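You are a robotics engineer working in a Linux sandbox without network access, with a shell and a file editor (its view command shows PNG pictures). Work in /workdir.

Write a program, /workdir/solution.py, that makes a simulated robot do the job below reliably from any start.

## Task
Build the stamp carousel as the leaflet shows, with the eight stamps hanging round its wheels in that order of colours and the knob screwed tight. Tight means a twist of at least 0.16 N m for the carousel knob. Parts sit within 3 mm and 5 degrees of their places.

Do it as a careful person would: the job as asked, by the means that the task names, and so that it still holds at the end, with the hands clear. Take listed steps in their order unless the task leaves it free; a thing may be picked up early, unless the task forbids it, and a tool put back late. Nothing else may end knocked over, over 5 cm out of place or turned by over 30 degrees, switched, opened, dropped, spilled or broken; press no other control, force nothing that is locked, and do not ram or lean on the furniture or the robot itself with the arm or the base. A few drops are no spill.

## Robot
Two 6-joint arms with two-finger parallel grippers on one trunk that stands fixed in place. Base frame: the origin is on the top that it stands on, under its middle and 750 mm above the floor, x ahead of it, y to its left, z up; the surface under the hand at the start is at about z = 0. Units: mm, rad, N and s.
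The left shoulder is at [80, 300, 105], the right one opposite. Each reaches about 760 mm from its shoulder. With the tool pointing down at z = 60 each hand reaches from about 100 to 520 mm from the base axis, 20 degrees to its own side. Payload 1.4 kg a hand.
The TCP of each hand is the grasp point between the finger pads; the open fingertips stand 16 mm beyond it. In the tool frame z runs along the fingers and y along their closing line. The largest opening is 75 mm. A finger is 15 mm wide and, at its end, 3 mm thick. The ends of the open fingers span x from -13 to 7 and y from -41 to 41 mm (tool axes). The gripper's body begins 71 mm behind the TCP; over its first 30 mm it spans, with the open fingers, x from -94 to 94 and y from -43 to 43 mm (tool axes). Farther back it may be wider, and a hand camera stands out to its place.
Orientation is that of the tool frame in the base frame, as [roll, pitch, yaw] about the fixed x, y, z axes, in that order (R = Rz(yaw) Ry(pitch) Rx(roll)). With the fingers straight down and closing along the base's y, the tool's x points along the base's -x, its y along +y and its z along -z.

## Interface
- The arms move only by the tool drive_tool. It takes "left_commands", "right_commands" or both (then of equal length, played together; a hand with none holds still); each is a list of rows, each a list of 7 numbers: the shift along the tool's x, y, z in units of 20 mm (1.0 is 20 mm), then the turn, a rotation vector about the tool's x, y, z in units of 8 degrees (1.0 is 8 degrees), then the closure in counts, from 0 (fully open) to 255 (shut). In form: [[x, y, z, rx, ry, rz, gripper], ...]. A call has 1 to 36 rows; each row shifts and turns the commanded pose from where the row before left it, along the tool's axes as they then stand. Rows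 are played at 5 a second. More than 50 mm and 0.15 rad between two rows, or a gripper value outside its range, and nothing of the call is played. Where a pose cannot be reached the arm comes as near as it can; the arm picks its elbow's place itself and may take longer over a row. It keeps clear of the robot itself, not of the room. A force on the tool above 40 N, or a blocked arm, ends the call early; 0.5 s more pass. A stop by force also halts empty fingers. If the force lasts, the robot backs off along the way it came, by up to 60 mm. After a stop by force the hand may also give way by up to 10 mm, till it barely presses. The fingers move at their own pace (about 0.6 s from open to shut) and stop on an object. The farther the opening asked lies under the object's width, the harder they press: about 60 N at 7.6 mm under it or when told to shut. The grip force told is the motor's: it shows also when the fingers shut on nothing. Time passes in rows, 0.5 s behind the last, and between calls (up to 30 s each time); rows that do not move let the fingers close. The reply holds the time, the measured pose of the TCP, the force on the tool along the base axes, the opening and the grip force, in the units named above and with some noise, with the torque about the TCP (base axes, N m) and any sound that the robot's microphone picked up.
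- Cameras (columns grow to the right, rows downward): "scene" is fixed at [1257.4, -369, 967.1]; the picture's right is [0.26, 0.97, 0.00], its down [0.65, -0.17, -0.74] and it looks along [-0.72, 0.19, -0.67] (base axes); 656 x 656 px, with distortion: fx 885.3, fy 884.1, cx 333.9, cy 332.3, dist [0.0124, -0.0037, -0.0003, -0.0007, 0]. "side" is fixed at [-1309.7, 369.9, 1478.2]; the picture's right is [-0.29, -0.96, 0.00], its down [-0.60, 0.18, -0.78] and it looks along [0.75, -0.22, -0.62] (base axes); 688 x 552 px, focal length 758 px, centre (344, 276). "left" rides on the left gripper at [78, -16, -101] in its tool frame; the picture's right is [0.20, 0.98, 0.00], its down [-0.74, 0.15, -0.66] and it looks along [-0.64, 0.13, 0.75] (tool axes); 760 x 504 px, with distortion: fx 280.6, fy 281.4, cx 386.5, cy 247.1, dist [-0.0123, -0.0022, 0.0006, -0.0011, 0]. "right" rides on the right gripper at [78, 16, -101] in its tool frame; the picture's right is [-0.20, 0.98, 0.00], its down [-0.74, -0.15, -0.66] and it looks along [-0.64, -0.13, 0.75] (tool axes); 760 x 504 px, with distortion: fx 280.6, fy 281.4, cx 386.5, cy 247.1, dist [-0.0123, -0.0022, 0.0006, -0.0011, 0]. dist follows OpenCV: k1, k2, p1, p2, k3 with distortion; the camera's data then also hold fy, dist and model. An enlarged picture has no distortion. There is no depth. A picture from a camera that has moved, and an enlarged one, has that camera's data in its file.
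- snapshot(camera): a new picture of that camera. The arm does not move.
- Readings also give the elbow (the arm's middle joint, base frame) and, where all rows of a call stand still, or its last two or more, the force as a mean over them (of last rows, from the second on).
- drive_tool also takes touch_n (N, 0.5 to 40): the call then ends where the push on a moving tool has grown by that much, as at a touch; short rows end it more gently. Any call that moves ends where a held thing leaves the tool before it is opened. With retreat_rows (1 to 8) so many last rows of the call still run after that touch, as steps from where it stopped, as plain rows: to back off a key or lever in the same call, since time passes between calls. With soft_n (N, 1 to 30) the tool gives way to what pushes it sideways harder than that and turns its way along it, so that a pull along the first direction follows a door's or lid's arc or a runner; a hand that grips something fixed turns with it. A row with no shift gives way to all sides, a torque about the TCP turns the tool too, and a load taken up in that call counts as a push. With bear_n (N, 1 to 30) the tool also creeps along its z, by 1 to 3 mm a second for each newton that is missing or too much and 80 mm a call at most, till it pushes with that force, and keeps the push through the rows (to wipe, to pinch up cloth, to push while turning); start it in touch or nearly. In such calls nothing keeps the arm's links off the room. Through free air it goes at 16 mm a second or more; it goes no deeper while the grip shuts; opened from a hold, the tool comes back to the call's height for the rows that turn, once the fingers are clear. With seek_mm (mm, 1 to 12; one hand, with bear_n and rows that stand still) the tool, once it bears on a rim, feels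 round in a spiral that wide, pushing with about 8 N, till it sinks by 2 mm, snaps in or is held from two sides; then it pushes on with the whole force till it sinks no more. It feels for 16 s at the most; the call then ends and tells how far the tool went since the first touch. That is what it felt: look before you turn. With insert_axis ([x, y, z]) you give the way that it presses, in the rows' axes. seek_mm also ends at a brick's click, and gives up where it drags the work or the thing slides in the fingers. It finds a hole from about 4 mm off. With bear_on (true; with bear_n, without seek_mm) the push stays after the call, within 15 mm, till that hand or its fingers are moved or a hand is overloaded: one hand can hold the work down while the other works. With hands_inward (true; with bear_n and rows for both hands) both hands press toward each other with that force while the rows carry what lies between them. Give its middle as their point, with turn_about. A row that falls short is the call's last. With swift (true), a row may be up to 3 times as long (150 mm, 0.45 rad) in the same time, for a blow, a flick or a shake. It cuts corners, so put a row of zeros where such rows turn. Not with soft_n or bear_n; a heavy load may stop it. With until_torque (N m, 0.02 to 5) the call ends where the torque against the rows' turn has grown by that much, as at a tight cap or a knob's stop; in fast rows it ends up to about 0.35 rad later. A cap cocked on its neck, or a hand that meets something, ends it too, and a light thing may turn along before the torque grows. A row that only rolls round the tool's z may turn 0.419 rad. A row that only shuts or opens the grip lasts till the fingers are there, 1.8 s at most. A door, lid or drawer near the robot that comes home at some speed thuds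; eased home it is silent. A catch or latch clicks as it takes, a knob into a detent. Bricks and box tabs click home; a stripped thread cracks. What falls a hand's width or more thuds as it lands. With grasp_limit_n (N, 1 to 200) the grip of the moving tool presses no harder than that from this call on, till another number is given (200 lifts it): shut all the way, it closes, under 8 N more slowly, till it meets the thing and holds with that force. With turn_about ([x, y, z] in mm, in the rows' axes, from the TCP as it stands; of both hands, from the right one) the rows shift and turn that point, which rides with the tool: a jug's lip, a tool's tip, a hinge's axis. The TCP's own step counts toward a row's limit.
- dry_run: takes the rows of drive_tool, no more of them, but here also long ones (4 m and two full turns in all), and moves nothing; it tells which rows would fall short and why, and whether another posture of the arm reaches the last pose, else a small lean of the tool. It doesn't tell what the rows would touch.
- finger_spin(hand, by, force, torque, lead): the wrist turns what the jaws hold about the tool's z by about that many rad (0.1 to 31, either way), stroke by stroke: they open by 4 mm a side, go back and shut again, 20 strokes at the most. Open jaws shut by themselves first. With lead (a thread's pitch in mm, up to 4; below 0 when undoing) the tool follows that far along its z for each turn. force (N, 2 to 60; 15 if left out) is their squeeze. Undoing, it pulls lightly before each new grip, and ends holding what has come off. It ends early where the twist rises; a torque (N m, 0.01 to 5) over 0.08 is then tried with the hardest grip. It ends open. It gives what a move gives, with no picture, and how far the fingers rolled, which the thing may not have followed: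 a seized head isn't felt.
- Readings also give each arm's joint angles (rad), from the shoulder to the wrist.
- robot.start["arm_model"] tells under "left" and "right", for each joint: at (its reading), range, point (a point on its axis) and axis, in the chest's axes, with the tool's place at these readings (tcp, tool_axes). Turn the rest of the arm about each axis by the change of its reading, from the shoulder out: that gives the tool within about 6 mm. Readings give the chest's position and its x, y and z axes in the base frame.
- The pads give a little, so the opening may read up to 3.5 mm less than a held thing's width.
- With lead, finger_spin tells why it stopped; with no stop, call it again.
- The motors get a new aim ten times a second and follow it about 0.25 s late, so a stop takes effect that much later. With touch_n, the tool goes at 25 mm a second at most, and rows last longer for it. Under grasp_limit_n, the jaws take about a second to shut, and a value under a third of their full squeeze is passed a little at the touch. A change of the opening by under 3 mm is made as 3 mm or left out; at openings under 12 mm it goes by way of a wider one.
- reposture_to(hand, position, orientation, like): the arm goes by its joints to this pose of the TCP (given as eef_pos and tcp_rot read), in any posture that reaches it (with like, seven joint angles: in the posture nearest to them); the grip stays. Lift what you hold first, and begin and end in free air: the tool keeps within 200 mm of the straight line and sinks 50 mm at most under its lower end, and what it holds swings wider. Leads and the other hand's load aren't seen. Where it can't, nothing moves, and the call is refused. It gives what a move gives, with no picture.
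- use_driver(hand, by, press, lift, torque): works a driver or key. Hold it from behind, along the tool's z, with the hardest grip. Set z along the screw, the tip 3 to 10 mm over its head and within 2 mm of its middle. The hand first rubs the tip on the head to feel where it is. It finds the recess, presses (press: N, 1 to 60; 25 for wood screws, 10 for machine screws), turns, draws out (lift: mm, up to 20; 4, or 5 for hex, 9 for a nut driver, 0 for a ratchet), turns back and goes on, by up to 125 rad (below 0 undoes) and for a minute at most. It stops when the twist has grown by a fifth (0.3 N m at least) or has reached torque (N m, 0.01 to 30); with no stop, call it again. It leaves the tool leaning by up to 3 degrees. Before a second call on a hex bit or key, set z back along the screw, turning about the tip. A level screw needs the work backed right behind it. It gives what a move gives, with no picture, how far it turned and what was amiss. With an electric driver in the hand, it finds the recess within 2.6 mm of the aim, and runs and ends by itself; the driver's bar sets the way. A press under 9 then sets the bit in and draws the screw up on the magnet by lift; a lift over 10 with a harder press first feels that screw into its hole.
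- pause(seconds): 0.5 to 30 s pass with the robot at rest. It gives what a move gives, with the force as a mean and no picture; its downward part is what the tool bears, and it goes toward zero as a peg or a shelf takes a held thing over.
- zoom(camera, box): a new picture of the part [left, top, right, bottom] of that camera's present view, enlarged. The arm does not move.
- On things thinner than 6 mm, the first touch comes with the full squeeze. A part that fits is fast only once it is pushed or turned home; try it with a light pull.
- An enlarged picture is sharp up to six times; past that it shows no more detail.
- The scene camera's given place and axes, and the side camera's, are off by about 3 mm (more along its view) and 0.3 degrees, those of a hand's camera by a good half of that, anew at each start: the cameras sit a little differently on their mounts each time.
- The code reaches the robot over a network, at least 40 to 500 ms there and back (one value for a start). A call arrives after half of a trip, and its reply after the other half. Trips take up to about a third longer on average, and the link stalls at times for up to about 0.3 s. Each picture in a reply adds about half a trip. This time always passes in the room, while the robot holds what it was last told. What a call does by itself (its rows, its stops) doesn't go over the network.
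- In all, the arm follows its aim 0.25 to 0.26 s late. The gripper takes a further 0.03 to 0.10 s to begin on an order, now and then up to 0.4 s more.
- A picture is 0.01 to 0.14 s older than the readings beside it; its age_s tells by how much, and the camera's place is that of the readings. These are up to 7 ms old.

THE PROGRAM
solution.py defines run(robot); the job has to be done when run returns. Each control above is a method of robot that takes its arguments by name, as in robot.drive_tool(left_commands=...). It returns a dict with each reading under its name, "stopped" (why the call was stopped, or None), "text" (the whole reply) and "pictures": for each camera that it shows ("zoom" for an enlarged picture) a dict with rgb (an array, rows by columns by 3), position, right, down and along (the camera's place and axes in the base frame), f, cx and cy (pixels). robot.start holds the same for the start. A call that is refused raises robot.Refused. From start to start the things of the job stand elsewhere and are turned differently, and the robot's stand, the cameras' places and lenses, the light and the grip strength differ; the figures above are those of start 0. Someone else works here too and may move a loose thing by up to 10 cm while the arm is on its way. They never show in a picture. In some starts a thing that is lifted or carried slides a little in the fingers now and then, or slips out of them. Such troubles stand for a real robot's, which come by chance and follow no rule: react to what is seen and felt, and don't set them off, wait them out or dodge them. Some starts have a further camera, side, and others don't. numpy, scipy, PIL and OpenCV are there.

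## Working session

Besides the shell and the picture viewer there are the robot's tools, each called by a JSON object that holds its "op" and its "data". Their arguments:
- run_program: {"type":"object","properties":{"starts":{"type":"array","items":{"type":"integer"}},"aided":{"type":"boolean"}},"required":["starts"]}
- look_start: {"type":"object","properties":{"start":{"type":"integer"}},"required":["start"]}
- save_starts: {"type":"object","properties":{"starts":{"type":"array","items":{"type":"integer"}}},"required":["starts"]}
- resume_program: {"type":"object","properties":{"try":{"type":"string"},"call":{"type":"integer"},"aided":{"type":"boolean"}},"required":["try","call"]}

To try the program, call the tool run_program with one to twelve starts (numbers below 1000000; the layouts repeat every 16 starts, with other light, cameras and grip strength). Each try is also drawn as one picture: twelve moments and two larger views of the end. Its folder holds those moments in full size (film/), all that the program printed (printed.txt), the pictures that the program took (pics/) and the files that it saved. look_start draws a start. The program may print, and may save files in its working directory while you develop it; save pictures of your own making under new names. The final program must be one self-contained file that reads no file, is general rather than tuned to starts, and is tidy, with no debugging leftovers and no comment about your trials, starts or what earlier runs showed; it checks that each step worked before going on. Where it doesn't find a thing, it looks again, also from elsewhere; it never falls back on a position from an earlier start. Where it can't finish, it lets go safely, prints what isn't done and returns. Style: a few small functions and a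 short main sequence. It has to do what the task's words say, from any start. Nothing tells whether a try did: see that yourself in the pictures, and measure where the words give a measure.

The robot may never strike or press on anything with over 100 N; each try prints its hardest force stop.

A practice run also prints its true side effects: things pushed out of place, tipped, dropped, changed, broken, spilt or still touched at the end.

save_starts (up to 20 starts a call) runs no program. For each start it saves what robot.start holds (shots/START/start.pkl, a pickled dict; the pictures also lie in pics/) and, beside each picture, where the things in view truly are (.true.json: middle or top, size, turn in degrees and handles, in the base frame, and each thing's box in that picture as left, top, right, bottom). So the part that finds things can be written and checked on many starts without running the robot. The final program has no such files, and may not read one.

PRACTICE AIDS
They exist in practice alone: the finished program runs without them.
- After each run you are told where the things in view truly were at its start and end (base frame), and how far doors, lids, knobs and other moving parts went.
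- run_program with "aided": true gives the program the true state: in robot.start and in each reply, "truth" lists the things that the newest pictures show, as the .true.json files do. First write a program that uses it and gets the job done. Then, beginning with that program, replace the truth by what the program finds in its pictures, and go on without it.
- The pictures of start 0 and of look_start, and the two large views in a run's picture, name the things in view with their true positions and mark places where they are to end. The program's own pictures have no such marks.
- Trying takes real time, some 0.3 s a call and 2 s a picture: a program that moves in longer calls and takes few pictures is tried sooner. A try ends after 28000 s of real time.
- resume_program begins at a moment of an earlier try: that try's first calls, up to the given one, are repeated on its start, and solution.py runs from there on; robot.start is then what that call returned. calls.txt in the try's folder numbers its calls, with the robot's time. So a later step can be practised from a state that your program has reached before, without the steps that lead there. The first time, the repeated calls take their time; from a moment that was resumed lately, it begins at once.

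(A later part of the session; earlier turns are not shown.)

```bash
cd /workdir && cat src/90_main.py src/85_knob.py src/99_debug.py; cat dev/mkgo.py
```

```text
# ---------------------------------------------------------------- the job

# The leaflet's two tiers: the height at which the tube stands, the wheel, and its stamps counter-clockwise from above.
# The first stamp of the upper tier hangs over the first of the lower one.
TIERS = ((18, LARGE_WHEEL, ("red", "blue", "green", "yellow", "black")),
         (95, SMALL_WHEEL, ("orange", "white", "purple")))


def slots_for(cell, wheel, names, first_over):
    """Gives the stamps, in their order, the slots in which they are easiest to hang; the first best over a stamp."""
    slots = [InSlot(cell, wheel, k) for k in range(len(names))]

    def cost(stamp, slot):
        crowded = copy(cell)
        crowded.loose = [part for part in cell.loose if part is stamp or part.name not in names]
        crowded.built = cell.built + [Part(STAMP, other.seat()) for other in slots if other is not slot]
        return (plan_for(crowded, stamp, InSlot(crowded, wheel, slot.slot)) or [1000])[0]

    def rating(given):
        aside = first_over and norm((given[names[0]].seat()[:3, 3] - first_over.at(0))[:2]) > 25
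        return sum(cost(p, given[p.name]) for p in cell.loose if p.name in given) + (300 if aside else 0)

    return min((dict(zip(names, slots[k:] + slots[:k])) for k in range(len(names))), key=rating)


def fit_part(cell, places, put):
    """Brings one part to the place under its name, and sees that it stays there."""
    arm = cell.holder() or fetch(cell, places)
    place = places[arm.held.name]
    for _ in range(2):
        if not arm.grasp.suits(place):
            arm = hand_over(cell, arm, place)
    part = put(cell, arm, place)
    cell.built.append(part)
    cell.tried = []
    arm.glide(backed(arm.goal, 55))
    doubtful = misplaced(cell, arm, [part])
    travel(cell, arm, arm.perch)
    if doubtful and misplaced(cell, arm, [part]):
        raise Trouble(f"{part.name}: not to be seen in its place")
    straighten(cell)
    save_state(cell, f"{len(cell.built):02d}")  # DEBUG


def inspect(cell):
    """Sees that all the stamps still hang in their slots."""
    doubtful = [part for part in cell.built if part.shape is STAMP]
    for arm in cell.arms:
        if not (doubtful := misplaced(cell, arm, doubtful)):
            return
    raise Trouble(f"{', '.join(part.name for part in doubtful)}: no longer to be seen in place")


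def build(cell):
    """Takes those of the leaflet's steps that are still to be done."""
    first_below = None
    for tier, (base, wheel, names) in enumerate(TIERS):
        if len(cell.fitted(TUBE.name)) == tier:
            fit_part(cell, {TUBE.name: OnRod(cell, base)}, thread)
        if not cell.fitted(wheel.name):
            fit_part(cell, {wheel.name: OnRod(cell, base + TUBE.height, slot_over=first_below)}, thread)
        if names[0] not in cell.slots:
            cell.slots |= slots_for(cell, *cell.fitted(wheel.name), names, first_below)
        while empty := {name: cell.slots[name] for name in names if not cell.fitted(name)}:
            fit_part(cell, empty, hang)
        first_below, = cell.fitted(names[0])
    if not cell.fitted(KNOB.name):
        fit_part(cell, {KNOB.name: OnRod(cell, KNOB_CAUGHT, twirl=18 * DEG)}, catch_thread)
    screw_down(cell)
    inspect(cell)


def withdraw(cell):
    """Takes the arms back to their perches."""
    for arm in sorted(cell.arms, key=lambda arm: -abs(arm.aim - arm.perch).max()):
        if not arm.held:
            arm.grip(max(arm.opening, 40))
        travel(cell, arm, arm.perch)


def recover(cell, afresh):
    """After trouble: looks again at everything. A held part is kept, unless it has to be taken afresh."""
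    withdraw(cell)
    find_carousel(cell)
    if arm := cell.holder():
        if look_at_load(arm, 5) > 0.45 and not afresh:
            return
        put_down(cell, arm)
    doubtful = misplaced(cell, cell.arms[1], cell.built[1:])
    cell.built = [part for part in cell.built if part not in doubtful]
    survey(cell)
    for part in doubtful:
        if sum(p.name == part.name for p in cell.built + cell.loose) < (2 if part.shape is TUBE else 1):
            cell.built.append(part)


def persist(cell):
    """Builds the carousel, and tries again after trouble till one step has failed too often."""
    failures = Counter()
    while True:
        try:
            if failures:
                recover(cell, failures[len(cell.built)] % 2 == 0)
            return build(cell)
        except Trouble as trouble:
            print("Trouble:", trouble)
            debug("TROUBLE", trouble, cell.arms[0].robot.calls)  # DEBUG
            save_state(cell, f"trouble{sum(failures.values())}")  # DEBUG
            failures[len(cell.built)] += 1
            if failures[len(cell.built)] > 4:
                raise


def give_up(cell, reason):
    """Lets go of what is held, takes the arms away and tells what is not done."""
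    missing = Counter([TUBE.name, TUBE.name, LARGE_WHEEL.name, SMALL_WHEEL.name, *COLOURS, KNOB.name])
    missing -= Counter(part.name for part in cell.built)
    print(f"Not done ({reason}). Not fitted: {', '.join(missing.elements()) or 'nothing'}. The knob may not be tight.")
    with suppress(Trouble):
        if cell.holder():
            put_down(cell, cell.holder())
        withdraw(cell)


def run(robot):
    robot = Counted(robot)  # DEBUG
    cell = Cell(robot)
    try:
        survey(cell, get_bearings(cell))
        save_state(cell, "01")  # DEBUG
        persist(cell)
        print("The carousel is built and its knob is tight.")
    except (Trouble, robot.Refused) as reason:
        give_up(cell, reason)
# ---------------------------------------------------------------- the knob

KNOB_CAUGHT, KNOB_SEATED = 178.7, 172.5     # its heights when the thread has just taken it, and when it is home
TIGHT = 0.25                                # N m; with a margin for the torque reading


def catch_thread(cell, arm, place):
    """Sets the knob on the rod and turns it with a light push, each time a little aside, till the thread takes it."""
    turn = turn_at(arm, place)

    def over(height, twirl, aside=0):
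        return shifted(spun(place.at(ROD_TOP + height), turn + twirl * place.twirl), aside) @ inv(arm.held.pose)

    def sunk(reach=1.5):
        measure(cell, arm, place.at(ROD_TOP)[:3, 3], reach)
        debug("over the thread", apply(inv(place.at(ROD_TOP)), arm.load()[0].at(0)), (inv(place.at(0)) @ arm.load()[0].pose)[:2, 2] / DEG, arm.reply[arm.name + "_ft_force"])  # DEBUG
        *aside, height = apply(inv(place.seat()), arm.load()[0].at(0))
        return height < 1 and norm(aside) < 2

    travel(cell, arm, arm.joints(over(25, 0)))
    with arm.way_out(over(25, 0)):
        sunk(4)
        for attempt in range(10):
            aside = 0.4 * np.sqrt(attempt) * level(2.4 * attempt)
            arm.creep(over(5, 0), step=8, tolerance=3)
            for height in (4, 2):
                arm.creep(over(height, 1, aside), tolerance=0.6)
                sunk()
            for step, twirl in enumerate(np.linspace(0.9, -1, 12), 1):
                arm.glide(over(KNOB_CAUGHT - ROD_TOP, twirl, aside), np.array([0.8, 0.8, 0.2]))
                if step % 3 == 0 and sunk():
                    return replace(let_go(arm), pose=place.seat())
        raise Trouble("the knob does not take the thread")


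def widest_stroke(cell, knob):
    """The grasps, 10 degrees apart, along the widest clockwise stroke that an arm can make round the knob."""
    strokes = []

    def easy(space, grasp):
        q = grasp.arm.joints(grasp.pose(knob), 0.13)
        return q is not None and q[2] > 58 * DEG and space.cost([(grasp.pose(knob), grasp.opening(), None)]) < 25

    for arm, tilt in product(cell.arms, np.arange(25, 51, 5) * DEG):
        space = Space(cell, arm, [knob, cell.built[0]], (arm.other.perch, OPEN))
        facing = bearing(knob.at(0) - shoulder_axis(arm.side)) - bearing(knob.pose[:, 0])
        grasps = [Grasp(arm, KNOB.holds[0], tilt, facing - turn) for turn in np.arange(-90, 91, 10) * DEG]
        for free, run in groupby(grasps, lambda grasp: easy(space, grasp)):
            run = list(run)
            if free and np.isfinite(space.cost([(backed(run[len(run) // 2].pose(knob), 50), OPEN, None)])):
                strokes.append(run)
    if not strokes:
        raise Trouble("the knob is out of reach")
    return max(strokes, key=lambda run: len(run) - 8 * run[0].tilt)


def wind(arm, knob, grasps, gain=0.6):
    """Takes the hand round the knob through the grasps, pressing down a little; yields the torque against each step."""
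    for grasp in grasps:
        arm.glide(shifted(grasp.pose(knob), -Z), np.array([gain, gain, 0.3]))
        yield arm.reply[arm.name + "_ft_torque"][2]


def knob_height(cell, arm, knob):
    """Looks how far down the rod the knob has got."""
    rod = OnRod(cell, 0)
    height = apply(inv(rod.seat()), measure(cell, arm, knob.middle(), 1.5, [knob])[0].at(0))[2]
    knob.pose = rod.at(height)
    return height


def turn_home(cell, stroke, knob):
    """Makes strokes till two in a row meet the twist that is asked for; squeezes harder where the fingers only slip."""
    arm, squeeze, tight, heights = stroke[0].arm, stroke[0].hold.squeeze, 0, []
    friction = list(wind(arm, knob, stroke[1:]))
    for count in range(500 // len(stroke)):
        list(wind(arm, knob, stroke[-3::-4]))
        arm.creep(stroke[0].pose(knob), tolerance=1)
        if count % 3 == 0 or tight:
            heights.append(knob_height(cell, arm, knob))
            debug("knob height", count, heights[-1], squeeze, tight)  # DEBUG
            if tight and heights[-1] > KNOB_SEATED + 2.5:
                raise Trouble("the knob is stiff before it is home")
            if tight == 2:
                return
            if len(heights) > 2 and heights[-1] > heights[-3] - 0.5:
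                squeeze = min(squeeze + 10, 55)
        arm.grip(0, squeeze)
        twists = (torque - idle for torque, idle in zip(wind(arm, knob, stroke[1:]), friction))
        twists = (debug("     twist", t) or t for t in twists)  # DEBUG
        tight = tight + 1 if any(t >= TIGHT for t in twists) else 0
        arm.grip(stroke[0].opening())
    raise Trouble("the knob does not get tight")


def screw_down(cell):
    """Brings the open fingers round the knob, turns it home and takes the hand away."""
    knob, = cell.fitted(KNOB.name)
    stroke = widest_stroke(cell, knob)
    arm, middle = stroke[0].arm, len(stroke) // 2
    debug("stroke", arm.name, stroke[0].tilt / DEG, len(stroke))  # DEBUG
    arm.opening = stroke[0].opening()
    travel(cell, arm, arm.joints(backed(stroke[middle].pose(knob), 50)))
    measure(cell, arm, knob.middle(), 4)
    exits = stroke[middle].pose(knob), arm.goal
    with arm.way_out(*exits, opening=arm.opening):
        arm.creep(stroke[middle].pose(knob), step=10, tolerance=1.5)
        list(wind(arm, knob, stroke[middle::-3] + stroke[:1]))
        turn_home(cell, stroke, knob)
    list(wind(arm, knob, stroke[:middle:2] + [stroke[middle]]))
    arm.glide(backed(arm.goal, 50))
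    travel(cell, arm, arm.perch)
    straighten(cell)
import pickle, time, os
np.set_printoptions(precision=2, suppress=True, linewidth=170)
_LOG = []


def debug(*a, quiet=False):
    with open("debug.txt", "a") as f:
        print(*[round(float(x), 2) if isinstance(x, (float, np.floating)) else x for x in a], file=f)


def draw(view, parts, name=None, in_front=(), im=None, col=(255, 0, 255)):
    if im is None:
        im = view.rgb[..., ::-1].copy()
        im[~view.mask] = im[~view.mask] * 0.8 + [40, 0, 0]
    for part in parts:
        for u in view.px(view.outline(part, [*parts, *in_front], 5)[0]) if part else ():
            cv2.circle(im, tuple(int(x * 16) for x in u), 12, col, -1, cv2.LINE_AA, 4)
    if name:
        os.makedirs("dbg", exist_ok=True)
        _LOG.append(name)
        cv2.imwrite(f"dbg/{len(_LOG):03d}_{name.replace(' ', '_')}.jpg", im)
    return im


def near_foot(reply):
    """The truth of what is on or near the carousel."""
    ts = reply.get("truth") or []
    foot = [t for t in ts if "foot" in t["name"]]
    return " ".join(f"{t['name'].split()[0]}{[int(v) for v in t['centre']]}t{t.get('tilt')}y{t['yaw']:.0f}" for t in ts if foot and norm(np.subtract(t["centre"], foot[0]["centre"])[:2]) < 110 and "board" not in t["name"])


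class Counted:
    """The robot, with its calls counted and its newest truth kept."""

    def __init__(self, robot, first=0):
        self.robot, self.start, self.calls, self.last = robot, robot.start, first, robot.start
        self.Refused = robot.Refused

    def __getattr__(self, name):
        def call(**kw):
            self.calls += 1
            reply = getattr(self.robot, name)(**kw)
            if reply.get("pictures"):
                self.last = reply
            if name == "drive_tool":
                for line in reply["text"].splitlines():
                    if "sound" in line or "heard" in line or "microphone" in line:
                        debug("SOUND", self.calls, line)
            return reply
        return call


def save_state(cell, tag):
    robot = cell.arms[0].robot
    shapes = {id(globals()[n]): n for n in ("FOOT", "TUBE", "STAMP", "KNOB", "LARGE_WHEEL", "SMALL_WHEEL")}
    enc = lambda p: p and (shapes[id(p.shape)], p.pose, p.name, p.colour)
    arms = [{**{k: v for k, v in vars(a).items() if k not in ("robot", "other", "held", "grasp", "reply", "lens")}, "held": enc(a.held),
             "lens": {k: v for k, v in a.lens.items() if k != "rgb"},
             "grasp": a.grasp and (vars(a.grasp.hold), a.grasp.tilt, a.grasp.turn, a.grasp.cramped)} for a in cell.arms]
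    pickle.dump((arms, [enc(p) for p in cell.built], [enc(p) for p in cell.loose], cell.visited, [enc(p) for p in cell.taken], {n: (s.wheel.name, s.slot) for n, s in cell.slots.items()}), open(f"state_{tag}.pkl", "wb"))
    debug("=== state", tag, "call", getattr(robot, "calls", None), "time", cell.arms[0].reply["time"], cell.arms[1].reply["time"], "real", round(time.time() - _T0))


def load_state(robot, path):
    arms, built, loose, visited, *more = pickle.load(open(path, "rb"))
    dec = lambda e: e and Part(globals()[e[0]], e[1], e[2] or globals()[e[0]].name, e[3])
    cell = Cell.__new__(Cell)
    cell.arms, cell.built, cell.loose, cell.visited = [Arm.__new__(Arm) for a in arms], [dec(e) for e in built], [dec(e) for e in loose], visited
    cell.taken, cell.survey_turns = [dec(e) for e in more[0]] if more else [], cycle((0.2, -0.2, 0.1, -0.1, 0))
    cell.tried = []
    cell.slots = {n: InSlot(cell, cell.fitted(w)[0], k) for n, (w, k) in more[1].items()} if more else {}
    for a, d, o in zip(cell.arms, arms, cell.arms[::-1]):
        a.lead, a.adrift = np.zeros(6), False
        vars(a).update(d, robot=robot, other=o, held=dec(d["held"]), grasp=d["grasp"] and Grasp(a, Hold(*list(d["grasp"][0].values())[:5]), *d["grasp"][1:]), reply={"time": 0})
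    return cell


_T0 = time.time()
"""mkgo.py run state call upto [pre]: resume main that goes on (with recovery) till so many parts are built"""
import sys,subprocess
run,state,call,upto=sys.argv[1:5]; pre=sys.argv[5] if len(sys.argv)>5 else 'pass'
open('/workdir/dev/r_go.py','w').write(f'''class Done(Exception):
    pass


_fit_part = fit_part


def fit_part(cell, places, put):
    _fit_part(cell, places, put)
    if len(cell.built) >= {upto}:
        raise Done


def run(robot):
    robot = Counted(robot, {call})
    cell = load_state(robot, "/workdir/runs/{run}/state_{state}.pkl")
    {pre}
    try:
        persist(cell)
    except (Trouble, Done) as e:
        print("END", repr(e))
''')
subprocess.run(['python3','/workdir/build.py','/workdir/dev/r_go.py'])
```

```bash
cd /workdir && cat src/70_see.py src/50_arm.py
```

```text
# ---------------------------------------------------------------- looking about

SURVEY = np.array([[-71, -31, 107, 80, 16, 95], [2, -35, 103, 82, 0, 76], [5, -31, 106, 81, -12, -49],
                   [30, -10, 100, 83, -12, -50], [52, -14, 121, 76, 62, -74], [22, -41, 127, 74, 53, -109]]) * DEG


def travel(cell, arm, goal, without=()):
    if goal is None:
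        raise Trouble("a place is out of reach")
    arm.swing(*Space(cell, arm, without).route(goal, max(arm.gap, arm.opening), arm.held))


def first_sight(cell):
    """Sightings of the foot from wherever it first shows."""
    for turn in (0, -25, 25):
        found = []
        for arm in cell.arms:
            goal = mirrored(HOME + [turn * DEG, 0, 0, 0, 0, 0], arm.side)
            arm.swing(np.r_[arm.aim[0], goal[1:]], goal)
            view = arm.view(arm.zoom([0, 0, *arm.size]))
            if foot := find_foot(view):
                found.append((foot.score, sighting(arm, view, foot)))
                draw(view, [foot], "first sight")  # DEBUG
        score, seen = max(found, key=lambda f: f[0], default=(0, None))
        debug("first sight", [f[0] for f in found])  # DEBUG
        if score > 0.7:
            return [seen]
    raise Trouble("the foot is not to be seen")


def get_bearings(cell):
    """Finds the foot, and calibrates both arms on it."""
    sightings = first_sight(cell)
    cell.built = [Part(FOOT, frame(p=calibrate(cell.arms, sightings)), FOOT.name)]
    cell.note_places()
    for arm in sorted(cell.arms, key=lambda a: a is not sightings[0][0]):
        for aside, back in ((0, 200), (-35, 150), (35, 150), (0, 100)):
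            foot = cell.built[0]
            q = vantage(arm, foot.at(0), bearing(foot.at(0) - shoulder_axis(arm.side)) + aside * DEG, back)
            if q is None or Space(cell, arm).room(q, OPEN) < 20:
                continue
            travel(cell, arm, q)
            known = any(seen[0] is arm for seen in sightings)
            view = arm.look(foot.box(20)) if known else arm.view(arm.zoom([0, 0, *arm.size]))
            seen = fit_foot(view, foot) if known else find_foot(view)
            draw(view, [seen], "bearings")  # DEBUG
            if seen and seen.score > 0.65:
                sightings.append(sighting(arm, view, seen))
                foot.pose = frame(p=calibrate(cell.arms, sightings))
        arm.perch = perch_for(arm, cell.built[0])
        travel(cell, arm, arm.perch)
    return sightings


def panoramas(cell):
    """(arm, view, posture) from each survey posture; these are turned a little differently each time."""
    taken, turn = [], next(cell.survey_turns)
    for arm in cell.arms:
        for q in SURVEY + [turn, 0, 0, 0, 0, 0]:
            if Space(cell, arm).room(mirrored(q, arm.side), OPEN, arm.held) > 15:
                travel(cell, arm, mirrored(q, arm.side))
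                taken.append((arm, arm.panorama(), arm.q))
        travel(cell, arm, arm.perch)
    return taken


def recalibrate(cell, taken, sightings):
    """Adds the panoramas' sightings of the bare foot to the calibration, and moves their cameras to match."""
    foot = cell.built[0]
    for arm, view, q in taken:
        if view.sees(foot.at(np.array([[0], [100]]))).all() and (seen := fit_foot(view, foot)).score > 0.7:
            sightings.append((arm, q, sighting(arm, view, seen)[2]))
    foot.pose = frame(p=calibrate(cell.arms, sightings))
    for arm, view, q in taken:
        view.pose = arm.pose(q) @ arm.mount


def survey(cell, sightings=None):
    """Finds the parts that are neither on the carousel nor in a hand; looks again while any is missing or doubtful."""
    placed_already = cell.built + [arm.held for arm in cell.arms if arm.held]
    names = [name for name in COLOURS if name not in [p.name for p in placed_already]]
    counts = {shape: count - sum(p.shape is shape for p in placed_already)
              for shape, count in ((LARGE_WHEEL, 1), (SMALL_WHEEL, 1), (STAMP, 8), (TUBE, 2), (KNOB, 1))}
    taken = []
    for again in range(3):
        taken = taken[-2 * len(SURVEY):] + panoramas(cell)
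        if sightings and not again:
            recalibrate(cell, taken, sightings)
        views = [copy(view) for _, view, _ in taken]
        for view in views:
            view.cover(np.vstack([p.cylinders() for p in cell.built]))
        cell.loose = []
        for shape, count in counts.items():
            cell.loose += find_parts(views, shape, count, cell.built + cell.loose)
        if sum(part.score > 0.75 for part in cell.loose) == sum(counts.values()):
            break
    if stamps := [p for p in cell.loose if p.shape is STAMP]:
        name_stamps(stamps, names)
    cell.note_places()
    for p in cell.loose: debug("found", p.name or p.shape.height, p.middle(), p.pose[:3, 2], p.score)  # DEBUG
    for view in views: draw(view, cell.loose, "survey")  # DEBUG


def spot(cell, arm, part, reach):
    """Looks at a part that is to be taken, and updates its pose and those of its neighbours."""
    view = arm.look(part.box(15 + 4 * reach), 5)
    near = [p for p in cell.built + cell.loose if p is not part and norm(p.middle() - part.middle()) < 170]
    on_table = part in cell.loose
    neighbours = [p for p in near if on_table and p in cell.loose]

    def fitted(guess):
        fitting = Fit([guess, *near])
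        together = fitting.free([guess, *neighbours], part.middle(), spread([reach] * 3 + [0.002 * reach] * 2 + [0]))
        fitting.search(together, view)
        for p in together.parts:
            doubt = rest_doubt(p, 0.6 * reach) if on_table else play_in(arm.other, reach)
            fitting.search(fitting.free([p], p.middle(), doubt), view)
        fitting.align([view])
        return fitting.share([guess]), fitting

    either_way = reach > 5 and on_table and (part.shape is KNOB or part.shape is STAMP and part.lying())
    shares = [fitted(guess) for guess in ([part, part.flipped()] if either_way else [part])]
    share, fitting = max(shares, key=lambda pair: pair[0])
    seen = fitting.placed(fitting.parts[0])
    draw(view, [fitting.placed(p) for p in fitting.parts], "spot")  # DEBUG
    debug("spot", arm.name, np.array([s[0] for s in shares]), seen.middle() - part.middle(), "in hand", apply(inv(arm.pose()), seen.middle()), np.array([fitting.share([p]) for p in near]))  # DEBUG
    if share < 0.45:
        raise Trouble("a part is not where it was")
    part.pose = seen.pose
    for p in neighbours:
        p.pose = fitting.placed(p).pose


def play_in(arm, reach):
    """How far a part may have slid in the fingers."""
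    return spread(np.array([1, 0.5, 1, 0.01, 0.04, 0.015]) * reach, arm.pose()[:3, :3])


def look_at_load(arm, reach=2.0):
    """Finds how the held part sits in the fingers."""
    view = arm.look(arm.load()[0].box(15))
    seen = fit(view, arm.load()[0], play_in(arm, reach), centre=arm.pose()[:3, 3])
    draw(view, [seen], "load")  # DEBUG
    debug("load", arm.name, seen.score, apply(inv(arm.pose()), seen.middle()) - arm.held.middle(), rotvec((seen.pose @ inv(arm.load()[0].pose))[:3, :3]) @ arm.pose()[:3, :3] / DEG)  # DEBUG
    if seen.score > 0.45:
        arm.held = seen.moved(inv(arm.pose()))
    return seen.score


def wheel_groups(cell):
    """Each wheel on the carousel with the stamps that hang on it."""
    return [[wheel] + [p for p in cell.built if p.shape is STAMP and abs(p.at(46)[2] - wheel.at(DISC)[2]) < 25]
            for wheel in cell.built if wheel.shape.slots]


def move_all(parts, motion):
    for part in parts:
        part.pose = motion @ part.pose


def measure(cell, arm, focus, reach=1.5, checked=()):
    """Finds the carousel and the held part as the arm sees them, with the other arm's camera as a second eye.

    Returns each of the parts to be checked as it is seen by itself.
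    """
    foot, load = cell.built[0], arm.load()
    points = np.vstack([*(p.box(10) for p in cell.built[1:] + load), foot.at(ROD_TOP + 10), foot.box(5)[::2]])
    own, second = arm.look(points), arm.other.look(points)
    fitting = Fit(cell.built + load)
    fitting.search(fitting.free(cell.built, focus, spread(np.array([1, 1, 1, 0.003, 0.003, 0]) * reach)), own)
    fitting.search(fitting.free(cell.built + load, focus, spread([4, 4, 4, 0.012, 0.012, 0.012]), second), second)
    for group in wheel_groups(cell):
        spin = spread([0, 0, 0, 0, 0, 0.02 * reach], foot.pose[:3, :3])
        fitting.search(fitting.free(group, foot.at(0), spin), own, second)
    if load:
        fitting.search(fitting.free(load, arm.pose()[:3, 3], play_in(arm, min(0.4 * reach + 0.6, 2.5))), own, second)
    fitting.align([own, second])
    if fitting.share(cell.built, own) < 0.4 and reach < 7:
        debug("AGAIN", fitting.share(cell.built, own))  # DEBUG
        return measure(cell, arm, focus, 7, checked)
    if fitting.share(cell.built, second) < 0.4:
        fitting.align([own])
    for view in (own, second): draw(view, [fitting.placed(p, view) for p in fitting.parts], "measure")  # DEBUG
    debug("measure", arm.name, np.array([fitting.share(ps, v) for ps in (cell.built, load) for v in (own, second)]), *(np.r_[f.x[:3], f.x[3:] / DEG].round(1) if norm(f.doubt[:3]) > 1e-4 else f.x[5:] / DEG for f in fitting.freedoms))  # DEBUG
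    debug("   truth", near_foot(arm.robot.last))  # DEBUG
    if fitting.share(cell.built) < 0.5 or fitting.share(cell.built, own) < 0.3:
        raise Trouble("the carousel is not where it was")
    if load and fitting.share(load) < 0.4:
        raise Trouble("the part in the fingers is not to be made out")
    if load:
        arm.held = fitting.placed(load[0]).moved(inv(arm.pose()))
    poses = [fitting.placed(part).pose for part in cell.built]
    for part in checked:
        fitting.free([part], part.middle(), spread([1.5, 1.5, 2, 0.03, 0.03, 0]))
    if checked:
        fitting.align([own, second])
    seen = [replace(fitting.placed(part), score=fitting.share([part])) for part in checked]
    for part, pose in zip(cell.built, poses):
        part.pose = pose
    for p, s in zip(checked, seen): debug("   CHECK", p.name, fitting.share([p], own), fitting.share([p], second), s.middle() - p.middle(), rotvec((s.pose @ inv(p.pose))[:3, :3]) / DEG)  # DEBUG
    return seen


def misplaced(cell, arm, parts):
    """Those of the carousel's parts that are not seen in their places."""
    seen = measure(cell, arm, cell.built[-1].middle(), 2.5, parts)
    ways = [found.middle() - part.middle() for part, found in zip(parts, seen)]
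    common = np.median(ways, axis=0) if len(parts) > 2 else 0
    return [part for part, found, way in zip(parts, seen, ways) if found.score < 0.45 or norm(way - common) > 2.5]


def straighten(cell):
    """Stands the model of the carousel upright on the table again, where the last look had it."""
    foot = cell.built[0]
    move_all(cell.built, frame(rot(bearing(foot.pose[:, 0]) * Z), foot.at(90) * [1, 1, 0]) @ inv(foot.pose))


def match(views, parts):
    """How well the outlines of these parts lie on the views' edges."""
    edges = [[np.vstack(e) for e in zip(*(view.outline(part, parts, 5) for part in parts))] for view in views]
    return sum(view.scores(*e, UNSHIFTED, 3)[0] for view, e in zip(views, edges) if len(e[0]))


def find_carousel(cell):
    """Finds the carousel again from the perches, though it may have been pushed aside and its wheels turned."""
    foot = cell.built[0]
    views = [arm.look(foot.box(130)) for arm in cell.arms]
    ways = np.array(list(product(range(-120, 121, 4), range(-120, 121, 4), [0])))
    fits = 0
    for view in views:
        points, tangents = (np.vstack(e) for e in zip(*(view.outline(part, cell.built, 5) for part in cell.built)))
        fits += maximum_filter(view.scores(points, tangents, ways[:, None], 3).reshape(61, 61), 2) if len(points) else 0
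    move_all(cell.built, frame(p=ways[np.argmax(fits)]))
    for group in wheel_groups(cell):
        angles = np.arange(-180, 180, 4) * DEG / (1 if 1 < len(group) <= group[0].shape.slots else group[0].shape.slots)
        turns = [twist(np.r_[0, 0, 0, angle * Z], foot.at(0)) for angle in angles]
        move_all(group, max(turns, key=lambda turn: match(views, [part.moved(turn) for part in group])))
    debug("carousel", ways[np.argmax(fits)], np.max(fits))  # DEBUG
    measure(cell, min(cell.arms, key=lambda arm: norm(foot.at(0) - shoulder_axis(arm.side))), foot.at(90), 4)
    straighten(cell)
    cell.note_places()
    for arm in cell.arms:
        arm.perch = perch_for(arm, foot)
        travel(cell, arm, arm.perch)
# ---------------------------------------------------------------- moving an arm

OPEN = 75
HOME = np.array([-35, -25, 95, 82, 0, 0]) * DEG
AWAY = np.array([45, -38, 102, 82, 0, 0]) * DEG
FRICTION = np.array([0.2, 0.55, 0.35, 0.3, 0.3, 0.3]) * DEG     # at least so far a moving joint trails its command


def mirrored(q, side):
    return q * [side, 1, 1, 1, side, side]


class Arm:
    """One arm. Its poses are true ones: the readings corrected by joint offsets and a shift."""

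    def __init__(self, robot, name):
        self.robot, self.name, self.side = robot, name, SIDES[name]
        self.offsets, self.shift = np.zeros(6), np.zeros(3)
        self.read(robot.drive_tool(**{name + "_commands": [[0] * 7]}))
        self.size = np.array(robot.start["pictures"][name]["rgb"].shape[1::-1], float)
        self.lens = robot.zoom(camera=name, box=[0, 0, *self.size.tolist()])["pictures"]["zoom"]
        self.told_mount = self.mount = inv(forward(self.side, self.q)[0]) @ camera_pose(self.lens)
        self.aim, self.lead, self.goal, self.opening = self.q, np.zeros(6), self.pose(), OPEN
        self.perch = mirrored(HOME, self.side)      # where it waits and watches
        self.away = mirrored(AWAY, self.side)       # where it is least in the other arm's way
        self.adrift = False                         # since a stop, the commanded pose is not exactly known
        self.held = self.grasp = None               # the part in the fingers, with its pose in the tool frame

    def read(self, reply):
        roll, pitch, yaw = reply[self.name + "_tcp_rot"]
        self.q = inverse(self.side, frame(rot(yaw * Z) @ rot(pitch * Y) @ rot(roll * X), reply[self.name + "_eef_pos"]))
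        self.gap, self.reply = reply[self.name + "_finger_gap"], reply

    def model(self, q):
        """The true tool pose and joint places. The joints make the shift, except where the arm is nearly stretched."""
        told = forward(self.side, q)[0]
        turns = 100 * (inverse(self.side, shifted(told, self.shift / 100)) - inverse(self.side, told))
        share = 1 / (1 + norm(turns * [1, 3, 3, 3, 0, 0]) ** 4)
        T, joints = forward(self.side, q + self.offsets + share * turns)
        return shifted(T, (1 - share) * self.shift), joints + (1 - share) * self.shift

    def pose(self, q=None):
        return self.model(self.q if q is None else q)[0]

    def allows(self, q, margin):
        """Whether the joints are within their limits, and the wrist is not over the arm's base."""
        return ((q > LOW + margin).all() and (q < HIGH - margin).all()
                and (forward(self.side, q)[1][3] - shoulder_axis(self.side)) @ level(q[0]) > 50 + 300 * margin)

    def joints(self, pose, margin=0.0):
        """The joint readings for a pose, or None where it is out of reach."""
        target = shifted(pose, -self.shift)
        for _ in range(4):
            q = inverse(self.side, target) - self.offsets
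            if not self.allows(q, margin - 0.1) or norm((reached := self.pose(q)) - pose) < 0.1:
                break
            target = target @ inv(reached) @ pose
        return q if self.allows(q, margin) else None

    def joints_near(self, pose):
        """The joint readings for the pose, with the tool tilted outward a little if the wrist is at its end."""
        axis = np.cross(level(self.aim[0]), Z)
        for tilt in np.arange(0, 0.1, 0.01):
            if (q := self.joints(twist(np.r_[0, 0, 0, tilt * axis], pose[:3, 3]) @ pose, 0.01)) is not None:
                return q
        raise Trouble("a straight move is out of reach")

    def balls(self, q, gap):
        """The hand's balls, fingers first, then the links'."""
        T, joints = self.model(q)
        return np.vstack([placed(T, hand_balls(self.side, gap)), link_balls(joints)])

    def load(self):
        """The held part in the base frame, as a list."""
        return [self.held.moved(self.pose())] if self.held else []

    def rows(self, path):
        """The commands that lead through the postures, from the first one on."""
        poses = [forward(self.side, q)[0] for q in path]
        steps = [inv(a) @ b for a, b in zip(poses, poses[1:])]
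        closure = 255 * (1 - self.opening / OPEN)
        return [np.r_[step[:3, 3] / 20, rotvec(step[:3, :3]) / (8 * DEG), closure].tolist() for step in steps]

    def can_pass(self, stops):
        """Whether the robot's own check lets the arm go through these postures."""
        legs = [np.linspace(a, b, 36 // len(stops), endpoint=False) for a, b in zip([self.aim, *stops], stops)]
        rows = self.rows([*np.vstack(legs), stops[-1]])
        return "fall short" not in self.robot.dry_run(**{self.name + "_commands": rows})["text"]

    def play(self, path, **options):
        """Sends the joints along the path, each command leading by the joint's friction; a stop is trouble."""
        commands = [self.aim + self.lead]
        for before, q in zip([self.aim, *path], path):
            self.lead = np.clip(self.lead + 3 * (q - before), -FRICTION, FRICTION)
            commands.append(q + self.lead)
        rows = self.rows(commands)
        for i in range(0, len(rows), 36):
            self.read(self.robot.drive_tool(**{self.name + "_commands": rows[i:i + 36]}, **options))
            self.aim = path[min(i + 36, len(path)) - 1]
            if self.held and self.gap < 5:
                self.held, self.reply["stopped"] = None, "the part slipped out of its fingers"
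            stopped = self.reply["stopped"] or abs(self.aim - self.q).max() > 0.15
            if stopped or "out of reach" in self.reply["text"]:
                debug("stopped", self.name, (self.aim - self.q) / DEG, [l for l in self.reply["text"].splitlines() if not l.startswith(("left_", "right_", "chest"))])  # DEBUG
                self.aim, self.lead, self.adrift = self.q, np.zeros(6), True
                if stopped or i + 36 < len(rows):
                    self.goal = self.pose()
                    raise Trouble(f"the {self.name} arm was stopped: {self.reply['stopped'] or 'it fell short'}")

    def swing(self, *stops):
        """Moves by the joints through the given postures."""
        path = []
        for a, b in zip([self.aim, *stops], stops):
            poses = [self.pose(q) for q in np.linspace(a, b, 9)]
            steps = [inv(s) @ t for s, t in zip(poses, poses[1:])]
            rows = 8 * max(max(norm(s[:3, 3]) / 28, norm(rotvec(s[:3, :3])) / 0.1) for s in steps)
            path += list(np.linspace(a, b, int(rows) + 2)[1:])
        self.goal = self.pose(stops[-1])
        self.play([*path[:-1], np.mean(path[-2:], axis=0), path[-1]])
        if self.adrift:
            told = forward(self.side, stops[-1])[0]
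            with suppress(self.robot.Refused):
                self.read(self.robot.reposture_to(hand=self.name, like=list(self.reply[self.name + "_joint angles"]),
                                                  position=told[:3, 3].tolist(), orientation=euler(told)))
                self.aim, self.lead, self.adrift = stops[-1], np.zeros(6), False

    def miss(self):
        """The way from where the hand, or what it holds, is to where it should be."""
        point = self.held.middle() if self.held else np.zeros(3)
        return apply(self.goal, point) - apply(self.pose(), point)

    def glide(self, goal, gain=0, step=10, **options):
        """Moves straight to the goal, making up for that share of the way by which the arm missed the last one."""
        start = self.pose(self.aim)
        end = shifted(goal, (start[:3, 3] - self.goal[:3, 3] + np.multiply(gain, self.miss())).clip(-14, 14))
        n = int(max(norm(end[:3, 3] - start[:3, 3]) / step, norm(rotvec((inv(start) @ end)[:3, :3])) / 0.1)) + 1
        path = [self.joints_near(between(start, end, t)) for t in np.arange(1, n + 1) / n]
        self.goal = goal
        self.play(path, **options)

    def creep(self, goal, step=4, tolerance=0.8, gain=0.8):
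        """Goes to the goal in short steps, each corrected by the readings."""
        start = self.goal
        n = max(1, round(norm(goal[:3, 3] - start[:3, 3]) / step))
        for i in range(1, n + 6):
            self.glide(between(start, goal, min(1, i / n)), gain)
            if i >= n and norm(np.multiply(gain, self.miss())) < tolerance * np.max(gain):
                break
        debug("  crept", n, i, self.miss())  # DEBUG

    @contextmanager
    def way_out(self, *poses, opening=None):
        """Should there be trouble in a tight place, the hand leaves it through these poses."""
        try:
            yield
        except Trouble:
            self.grip(opening or self.opening)
            for pose in poses:
                self.glide(pose, step=6)
            raise

    def grip(self, opening, force=None):
        self.opening = opening
        self.play([self.aim] * 3, **({"grasp_limit_n": force} if force else {}))

    def zoom(self, box):
        picture = self.robot.zoom(camera=self.name, box=[float(v) for v in box])["pictures"]["zoom"]
        self.q = inverse(self.side, camera_pose(picture) @ inv(self.told_mount))
        return picture

    def view(self, picture, depth=np.inf):
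        """The view of a picture just taken."""
        balls = [arm.balls(arm.q, arm.gap) for arm in (self, self.other)]
        return View(picture, self.pose() @ self.mount, *balls, depth)

    def look(self, points, depth=np.inf):
        """A view enlarged to hold the points; the other arm is masked as far as that depth behind their middle."""
        local = apply(inv(self.pose() @ self.mount), points)
        u = self.lens["f"] * local[:, :2] / np.maximum(local[:, 2:], 10) + [self.lens["cx"], self.lens["cy"]]
        u = u.clip(0, self.size * [1, 0.7])
        span = self.size * np.clip((np.ptp(u, axis=0) / self.size).max(), 1 / 5, 1)
        low = ((u.min(0) + u.max(0) - span) / 2).clip(0, self.size - span)
        return self.view(self.zoom([*low, *(low + span)]), local[:, 2].mean() + depth)

    def panorama(self):
        """The half of the picture that the hand leaves free, enlarged twice."""
        width, height = self.size / 2
        first, second = (self.zoom([x, 0, x + width, height]) for x in (0, width))
        scale, size = first["f"] / second["f"], first["rgb"].shape[1::-1]
        shift = [first["cx"] - size[0] - scale * second["cx"], first["cy"] - scale * second["cy"]]
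        warp = np.c_[scale * np.eye(2), shift]
        matched = cv2.warpAffine(second["rgb"], warp, size, flags=cv2.INTER_CUBIC, borderMode=cv2.BORDER_REPLICATE)
        return self.view({**first, "rgb": np.hstack([first["rgb"], matched])})
```

```bash
cd /workdir && cat src/30_shapes.py
```

```text
# ---------------------------------------------------------------- the parts

@dataclass(frozen=True)
class Hold:
    """Where the fingers can take a part."""
    height: float
    width: float
    on_pads: tuple = (0, 0, 8)      # where the part's axis then lies in the tool frame
    spare: float = 16               # how much wider the fingers open for it
    squeeze: float = 25             # N


class Shape:
    """A solid of revolution about z, given by its profile [radius, height] from the bottom up."""

    def __init__(self, name, profile, solids, holds=(), rings=(), rests=(), slots=0):
        self.name, self.profile = name, np.array(profile, float)
        self.solids = solids        # cylinders (radius, bottom, top) that enclose it
        self.holds = holds          # the first is for fitting it, the others for handing it over
        self.rings = rings          # further circles that show: bores and changes of colour
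        self.radius, self.height = self.profile.max(0)
        self.rests = [(0, self.height / 2), *rests]     # (tilt, height of its middle) at rest
        self.slots = slots
        self.sketches = {}

    def hides(self, points, eye):
        """Which points the shape hides from the eye, both in its own frame."""
        far = norm(points, axis=1).max(initial=0) + self.radius
        samples = points[:, None] + unit(eye - points)[:, None] * np.geomspace(0.5, far, 40)[:, None]
        heights = self.profile[:, 1] + 1e-4 * np.arange(len(self.profile))
        walls = [np.interp(samples[..., 2] + d, heights, self.profile[:, 0], left=0, right=0) for d in (-0.05, 0.05)]
        return (norm(samples[..., :2], axis=2) + 0.06 < np.minimum(*walls)).any(1)

    def contour(self, eye, step, with_slots=True):
        """Points and tangents of the edges seen from the eye."""
        corners = np.vstack([[0, 0], self.profile, [0, self.height]])
        walls, azimuth, distance = np.diff(corners, axis=0), bearing(eye), norm(eye[:2])
        with_slots = with_slots and self.slots
        edges = [self.slotted_rim(step)] if with_slots else []
        for i, (r, h) in enumerate([*self.profile, *self.rings]):
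            a = np.linspace(0, 2 * np.pi, int(np.clip(2 * np.pi * r / step, 8, 120)), endpoint=False)
            if i < len(self.profile):
                facing = [dh * (distance * np.cos(a) - r) > dr * (eye[2] - h) for dr, dh in walls[i:i + 2]]
                a = a[facing[0] != facing[1]]
            if with_slots and r == self.radius:
                a = a[(abs(np.sin((a + azimuth) * self.slots / 2)) * 2 * r / self.slots > 11) & (h == 0)]
            c, s = np.cos(a + azimuth), np.sin(a + azimuth)
            edges.append((np.c_[r * c, r * s, h + 0 * a], np.c_[-s, c, 0 * a]))
        for (r, h), (dr, dh) in zip(corners, walls):
            cosine = (r + dr / dh * (eye[2] - h)) / (distance + 1e-6) if dh > 0 else 2
            if abs(cosine) < 1:
                n = int(np.clip(np.hypot(dr, dh) / step, 1, 60))
                for out in (level(azimuth + np.arccos(cosine)), level(azimuth - np.arccos(cosine))):
                    wall = out * dr + dh * Z
                    along = (np.arange(n)[:, None] + 0.5) / n
                    edges.append((out * r + h * Z + along * wall, np.tile(unit(wall), (n, 1))))
        points, tangents = (np.vstack(e) for e in zip(*edges))
        seen = ~self.hides(points, eye)
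        return points[seen], tangents[seen]

    def slotted_rim(self, step):
        R = self.radius
        half = np.r_[R - 18 + 6.5 * np.exp(1j * np.linspace(np.pi, 0.93, 8)), R - 8 + 5.2j,
                     R * np.exp(1j * np.linspace(np.arcsin(10.25 / R), np.pi / self.slots, 14))]
        length = np.r_[0, np.cumsum(abs(np.diff(half)) * np.where(np.arange(len(half) - 1) < 9, 1.8, 1))]
        u = np.arange(0.5, length[-1], max(step, 1.5))
        p = np.interp(u, length, half)
        t = np.interp(u + 0.01, length, half) - p
        turns = np.exp(2j * np.pi * np.arange(self.slots) / self.slots)[:, None]
        p, t = ((np.r_[w, w.conj()] * turns).ravel() for w in (p, t / abs(t)))
        return np.c_[p.real, p.imag, np.full(len(p), DISC)], np.c_[t.real, t.imag, np.zeros(len(t))]

    def sketch(self, eye):
        """A coarse contour about the shape's middle, kept for each angle of view."""
        polar = round(np.arccos(eye[2] / norm(eye)) / 0.07)
        if polar not in self.sketches:
            middle = self.height / 2 * Z
            points, tangents = self.contour(middle + rot(0.07 * polar * Y) @ (350 * Z), 3 + self.radius / 12, False)
            self.sketches[polar] = points - middle, tangents
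        turn = rot(bearing(eye) * Z).T
        return [v @ turn for v in self.sketches[polar]]


def wheel_shape(name, radius, slots):
    return Shape(name, [(radius, 0), (radius, DISC), (12, DISC), (12, 22)], [(radius, 0, DISC), (12, DISC, 22)],
                 [Hold(17, 24)], rings=[(12, DISC), (4.3, 22)], slots=slots)


DISC = 4
ROD_TOP = 182
FOOT = Shape("foot", [(60, 0), (60, 10), (4, 16), (4, 171), (2.8, 172), (2.8, 180.5), (2, ROD_TOP)],
             [(60, 0, 16), (4, 16, ROD_TOP)], rings=[(4, 16)])
TUBE = Shape("tube", [(9, 0), (9, 55)], [(9, 0, 55)], [Hold(45, 18), Hold(10, 18, (0, 0, 11))],
             rings=[(4.3, 0), (4.3, 55)], rests=[(90 * DEG, 9)])
LARGE_WHEEL, SMALL_WHEEL = wheel_shape("large wheel", 70, 5), wheel_shape("small wheel", 56, 3)
STAMP = Shape("stamp",
              [(13, 0), (13, 2.2), (15, 2.2), (15, 15.2), (4.5, 19.3), (4.5, 44.7), (12, 51.7), (12, 64), (6.9, 69)],
              [(15, 0, 17), (4.5, 17, 48), (12, 48, 69)],
              [Hold(59, 24), Hold(9, 30), Hold(28, 9, (0, 0, 11))],
              rings=[(4.5, 44.7)], rests=[(93.5 * DEG, 13.8)])
KNOB = Shape("knob", [(7.8, 0), (7.8, 8.2), (14, 8.2), (14, 20.3), (8.5, 24)], [(7.8, 0, 8.2), (14, 8.2, 24)],
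             [Hold(16, 28), Hold(2.5, 15.6, (3, 0, 12), spare=8)], rests=[(180 * DEG, 12), (90 * DEG, 14)])
COLOURS = {"black": (0.39, 0.4, 0.36), "blue": (0.49, 0.81, 1.41), "green": (0.49, 1.4, 0.73),
           "orange": (1.89, 0.97, 0.31), "purple": (0.98, 0.68, 1.32), "red": (1.77, 0.52, 0.41),
           "white": (1.9, 1.83, 1.69), "yellow": (1.79, 1.46, 0.25)}    # red, green and blue, against the neck's wood


@dataclass(eq=False)
class Part:
    shape: Shape
    pose: np.ndarray
    name: str = ""
    colour: np.ndarray = None
    score: float = 0

    def at(self, height):
        return self.pose[:3, 3] + height * self.pose[:3, 2]

    def middle(self):
        return self.at(self.shape.height / 2)

    def upright(self):
        return self.pose[2, 2] > 0.7

    def lying(self):
        return abs(self.pose[2, 2]) <= 0.7

    def leaning(self):
        """Whether it stands askew, propped on something."""
        return 0.7 < abs(self.pose[2, 2]) < np.cos(2 * DEG)

    def floor(self):
        """The height of what it rests on."""
        return self.middle()[2] - min(self.shape.rests, key=lambda rest: abs(np.cos(rest[0]) - self.pose[2, 2]))[1]

    def cylinders(self):
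        return [cylinder(self.pose, *solid) for solid in self.shape.solids]

    def balls(self):
        """Balls that roughly fill it."""
        rows = []
        for radius, bottom, top in self.shape.solids:
            if radius > 20:
                rows += [[*(radius - 5) * level(a)[:2], top / 2, 5] for a in np.arange(24) * np.pi / 12]
            else:
                rows += [[0, 0, h, radius] for h in np.linspace(bottom + radius / 2, top - radius / 2, 4)]
        return placed(self.pose, np.array(rows))

    def hides(self, points, eye):
        """Which points lie behind its cylinders."""
        local = apply(inv(self.pose), points)
        ray = apply(inv(self.pose), eye) - local
        nearest = -(local[:, :2] * ray[:, :2]).sum(1) / (ray[:, :2] ** 2).sum(1)
        behind = np.zeros(len(points), bool)
        for radius, *ends in self.shape.solids:
            enter, leave = np.sort([(h - local[:, 2]) / (ray[:, 2] + 1e-9) for h in ends], axis=0).clip(0.004, 1)
            t = nearest.clip(enter, leave)[:, None]
            behind |= (leave > enter) & (norm((local + t * ray)[:, :2], axis=1) < radius)
        return behind

    def spine(self):
        return self.at(np.linspace(0, self.shape.height, 7)[:, None])

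    def moved(self, motion):
        return Part(self.shape, motion @ self.pose, self.name, self.colour, self.score)

    def turned(self, angle):
        return Part(self.shape, spun(self.pose, angle), self.name, self.colour, self.score)

    def flipped(self):
        return self.moved(twist(np.r_[0, 0, 0, np.pi * (Z if self.lying() else X)], self.middle()))

    def box(self, margin):
        """The corners of a box round it."""
        r = self.shape.radius + margin
        return apply(self.pose, list(product((-r, r), (-r, r), (-margin, self.shape.height + margin))))
```

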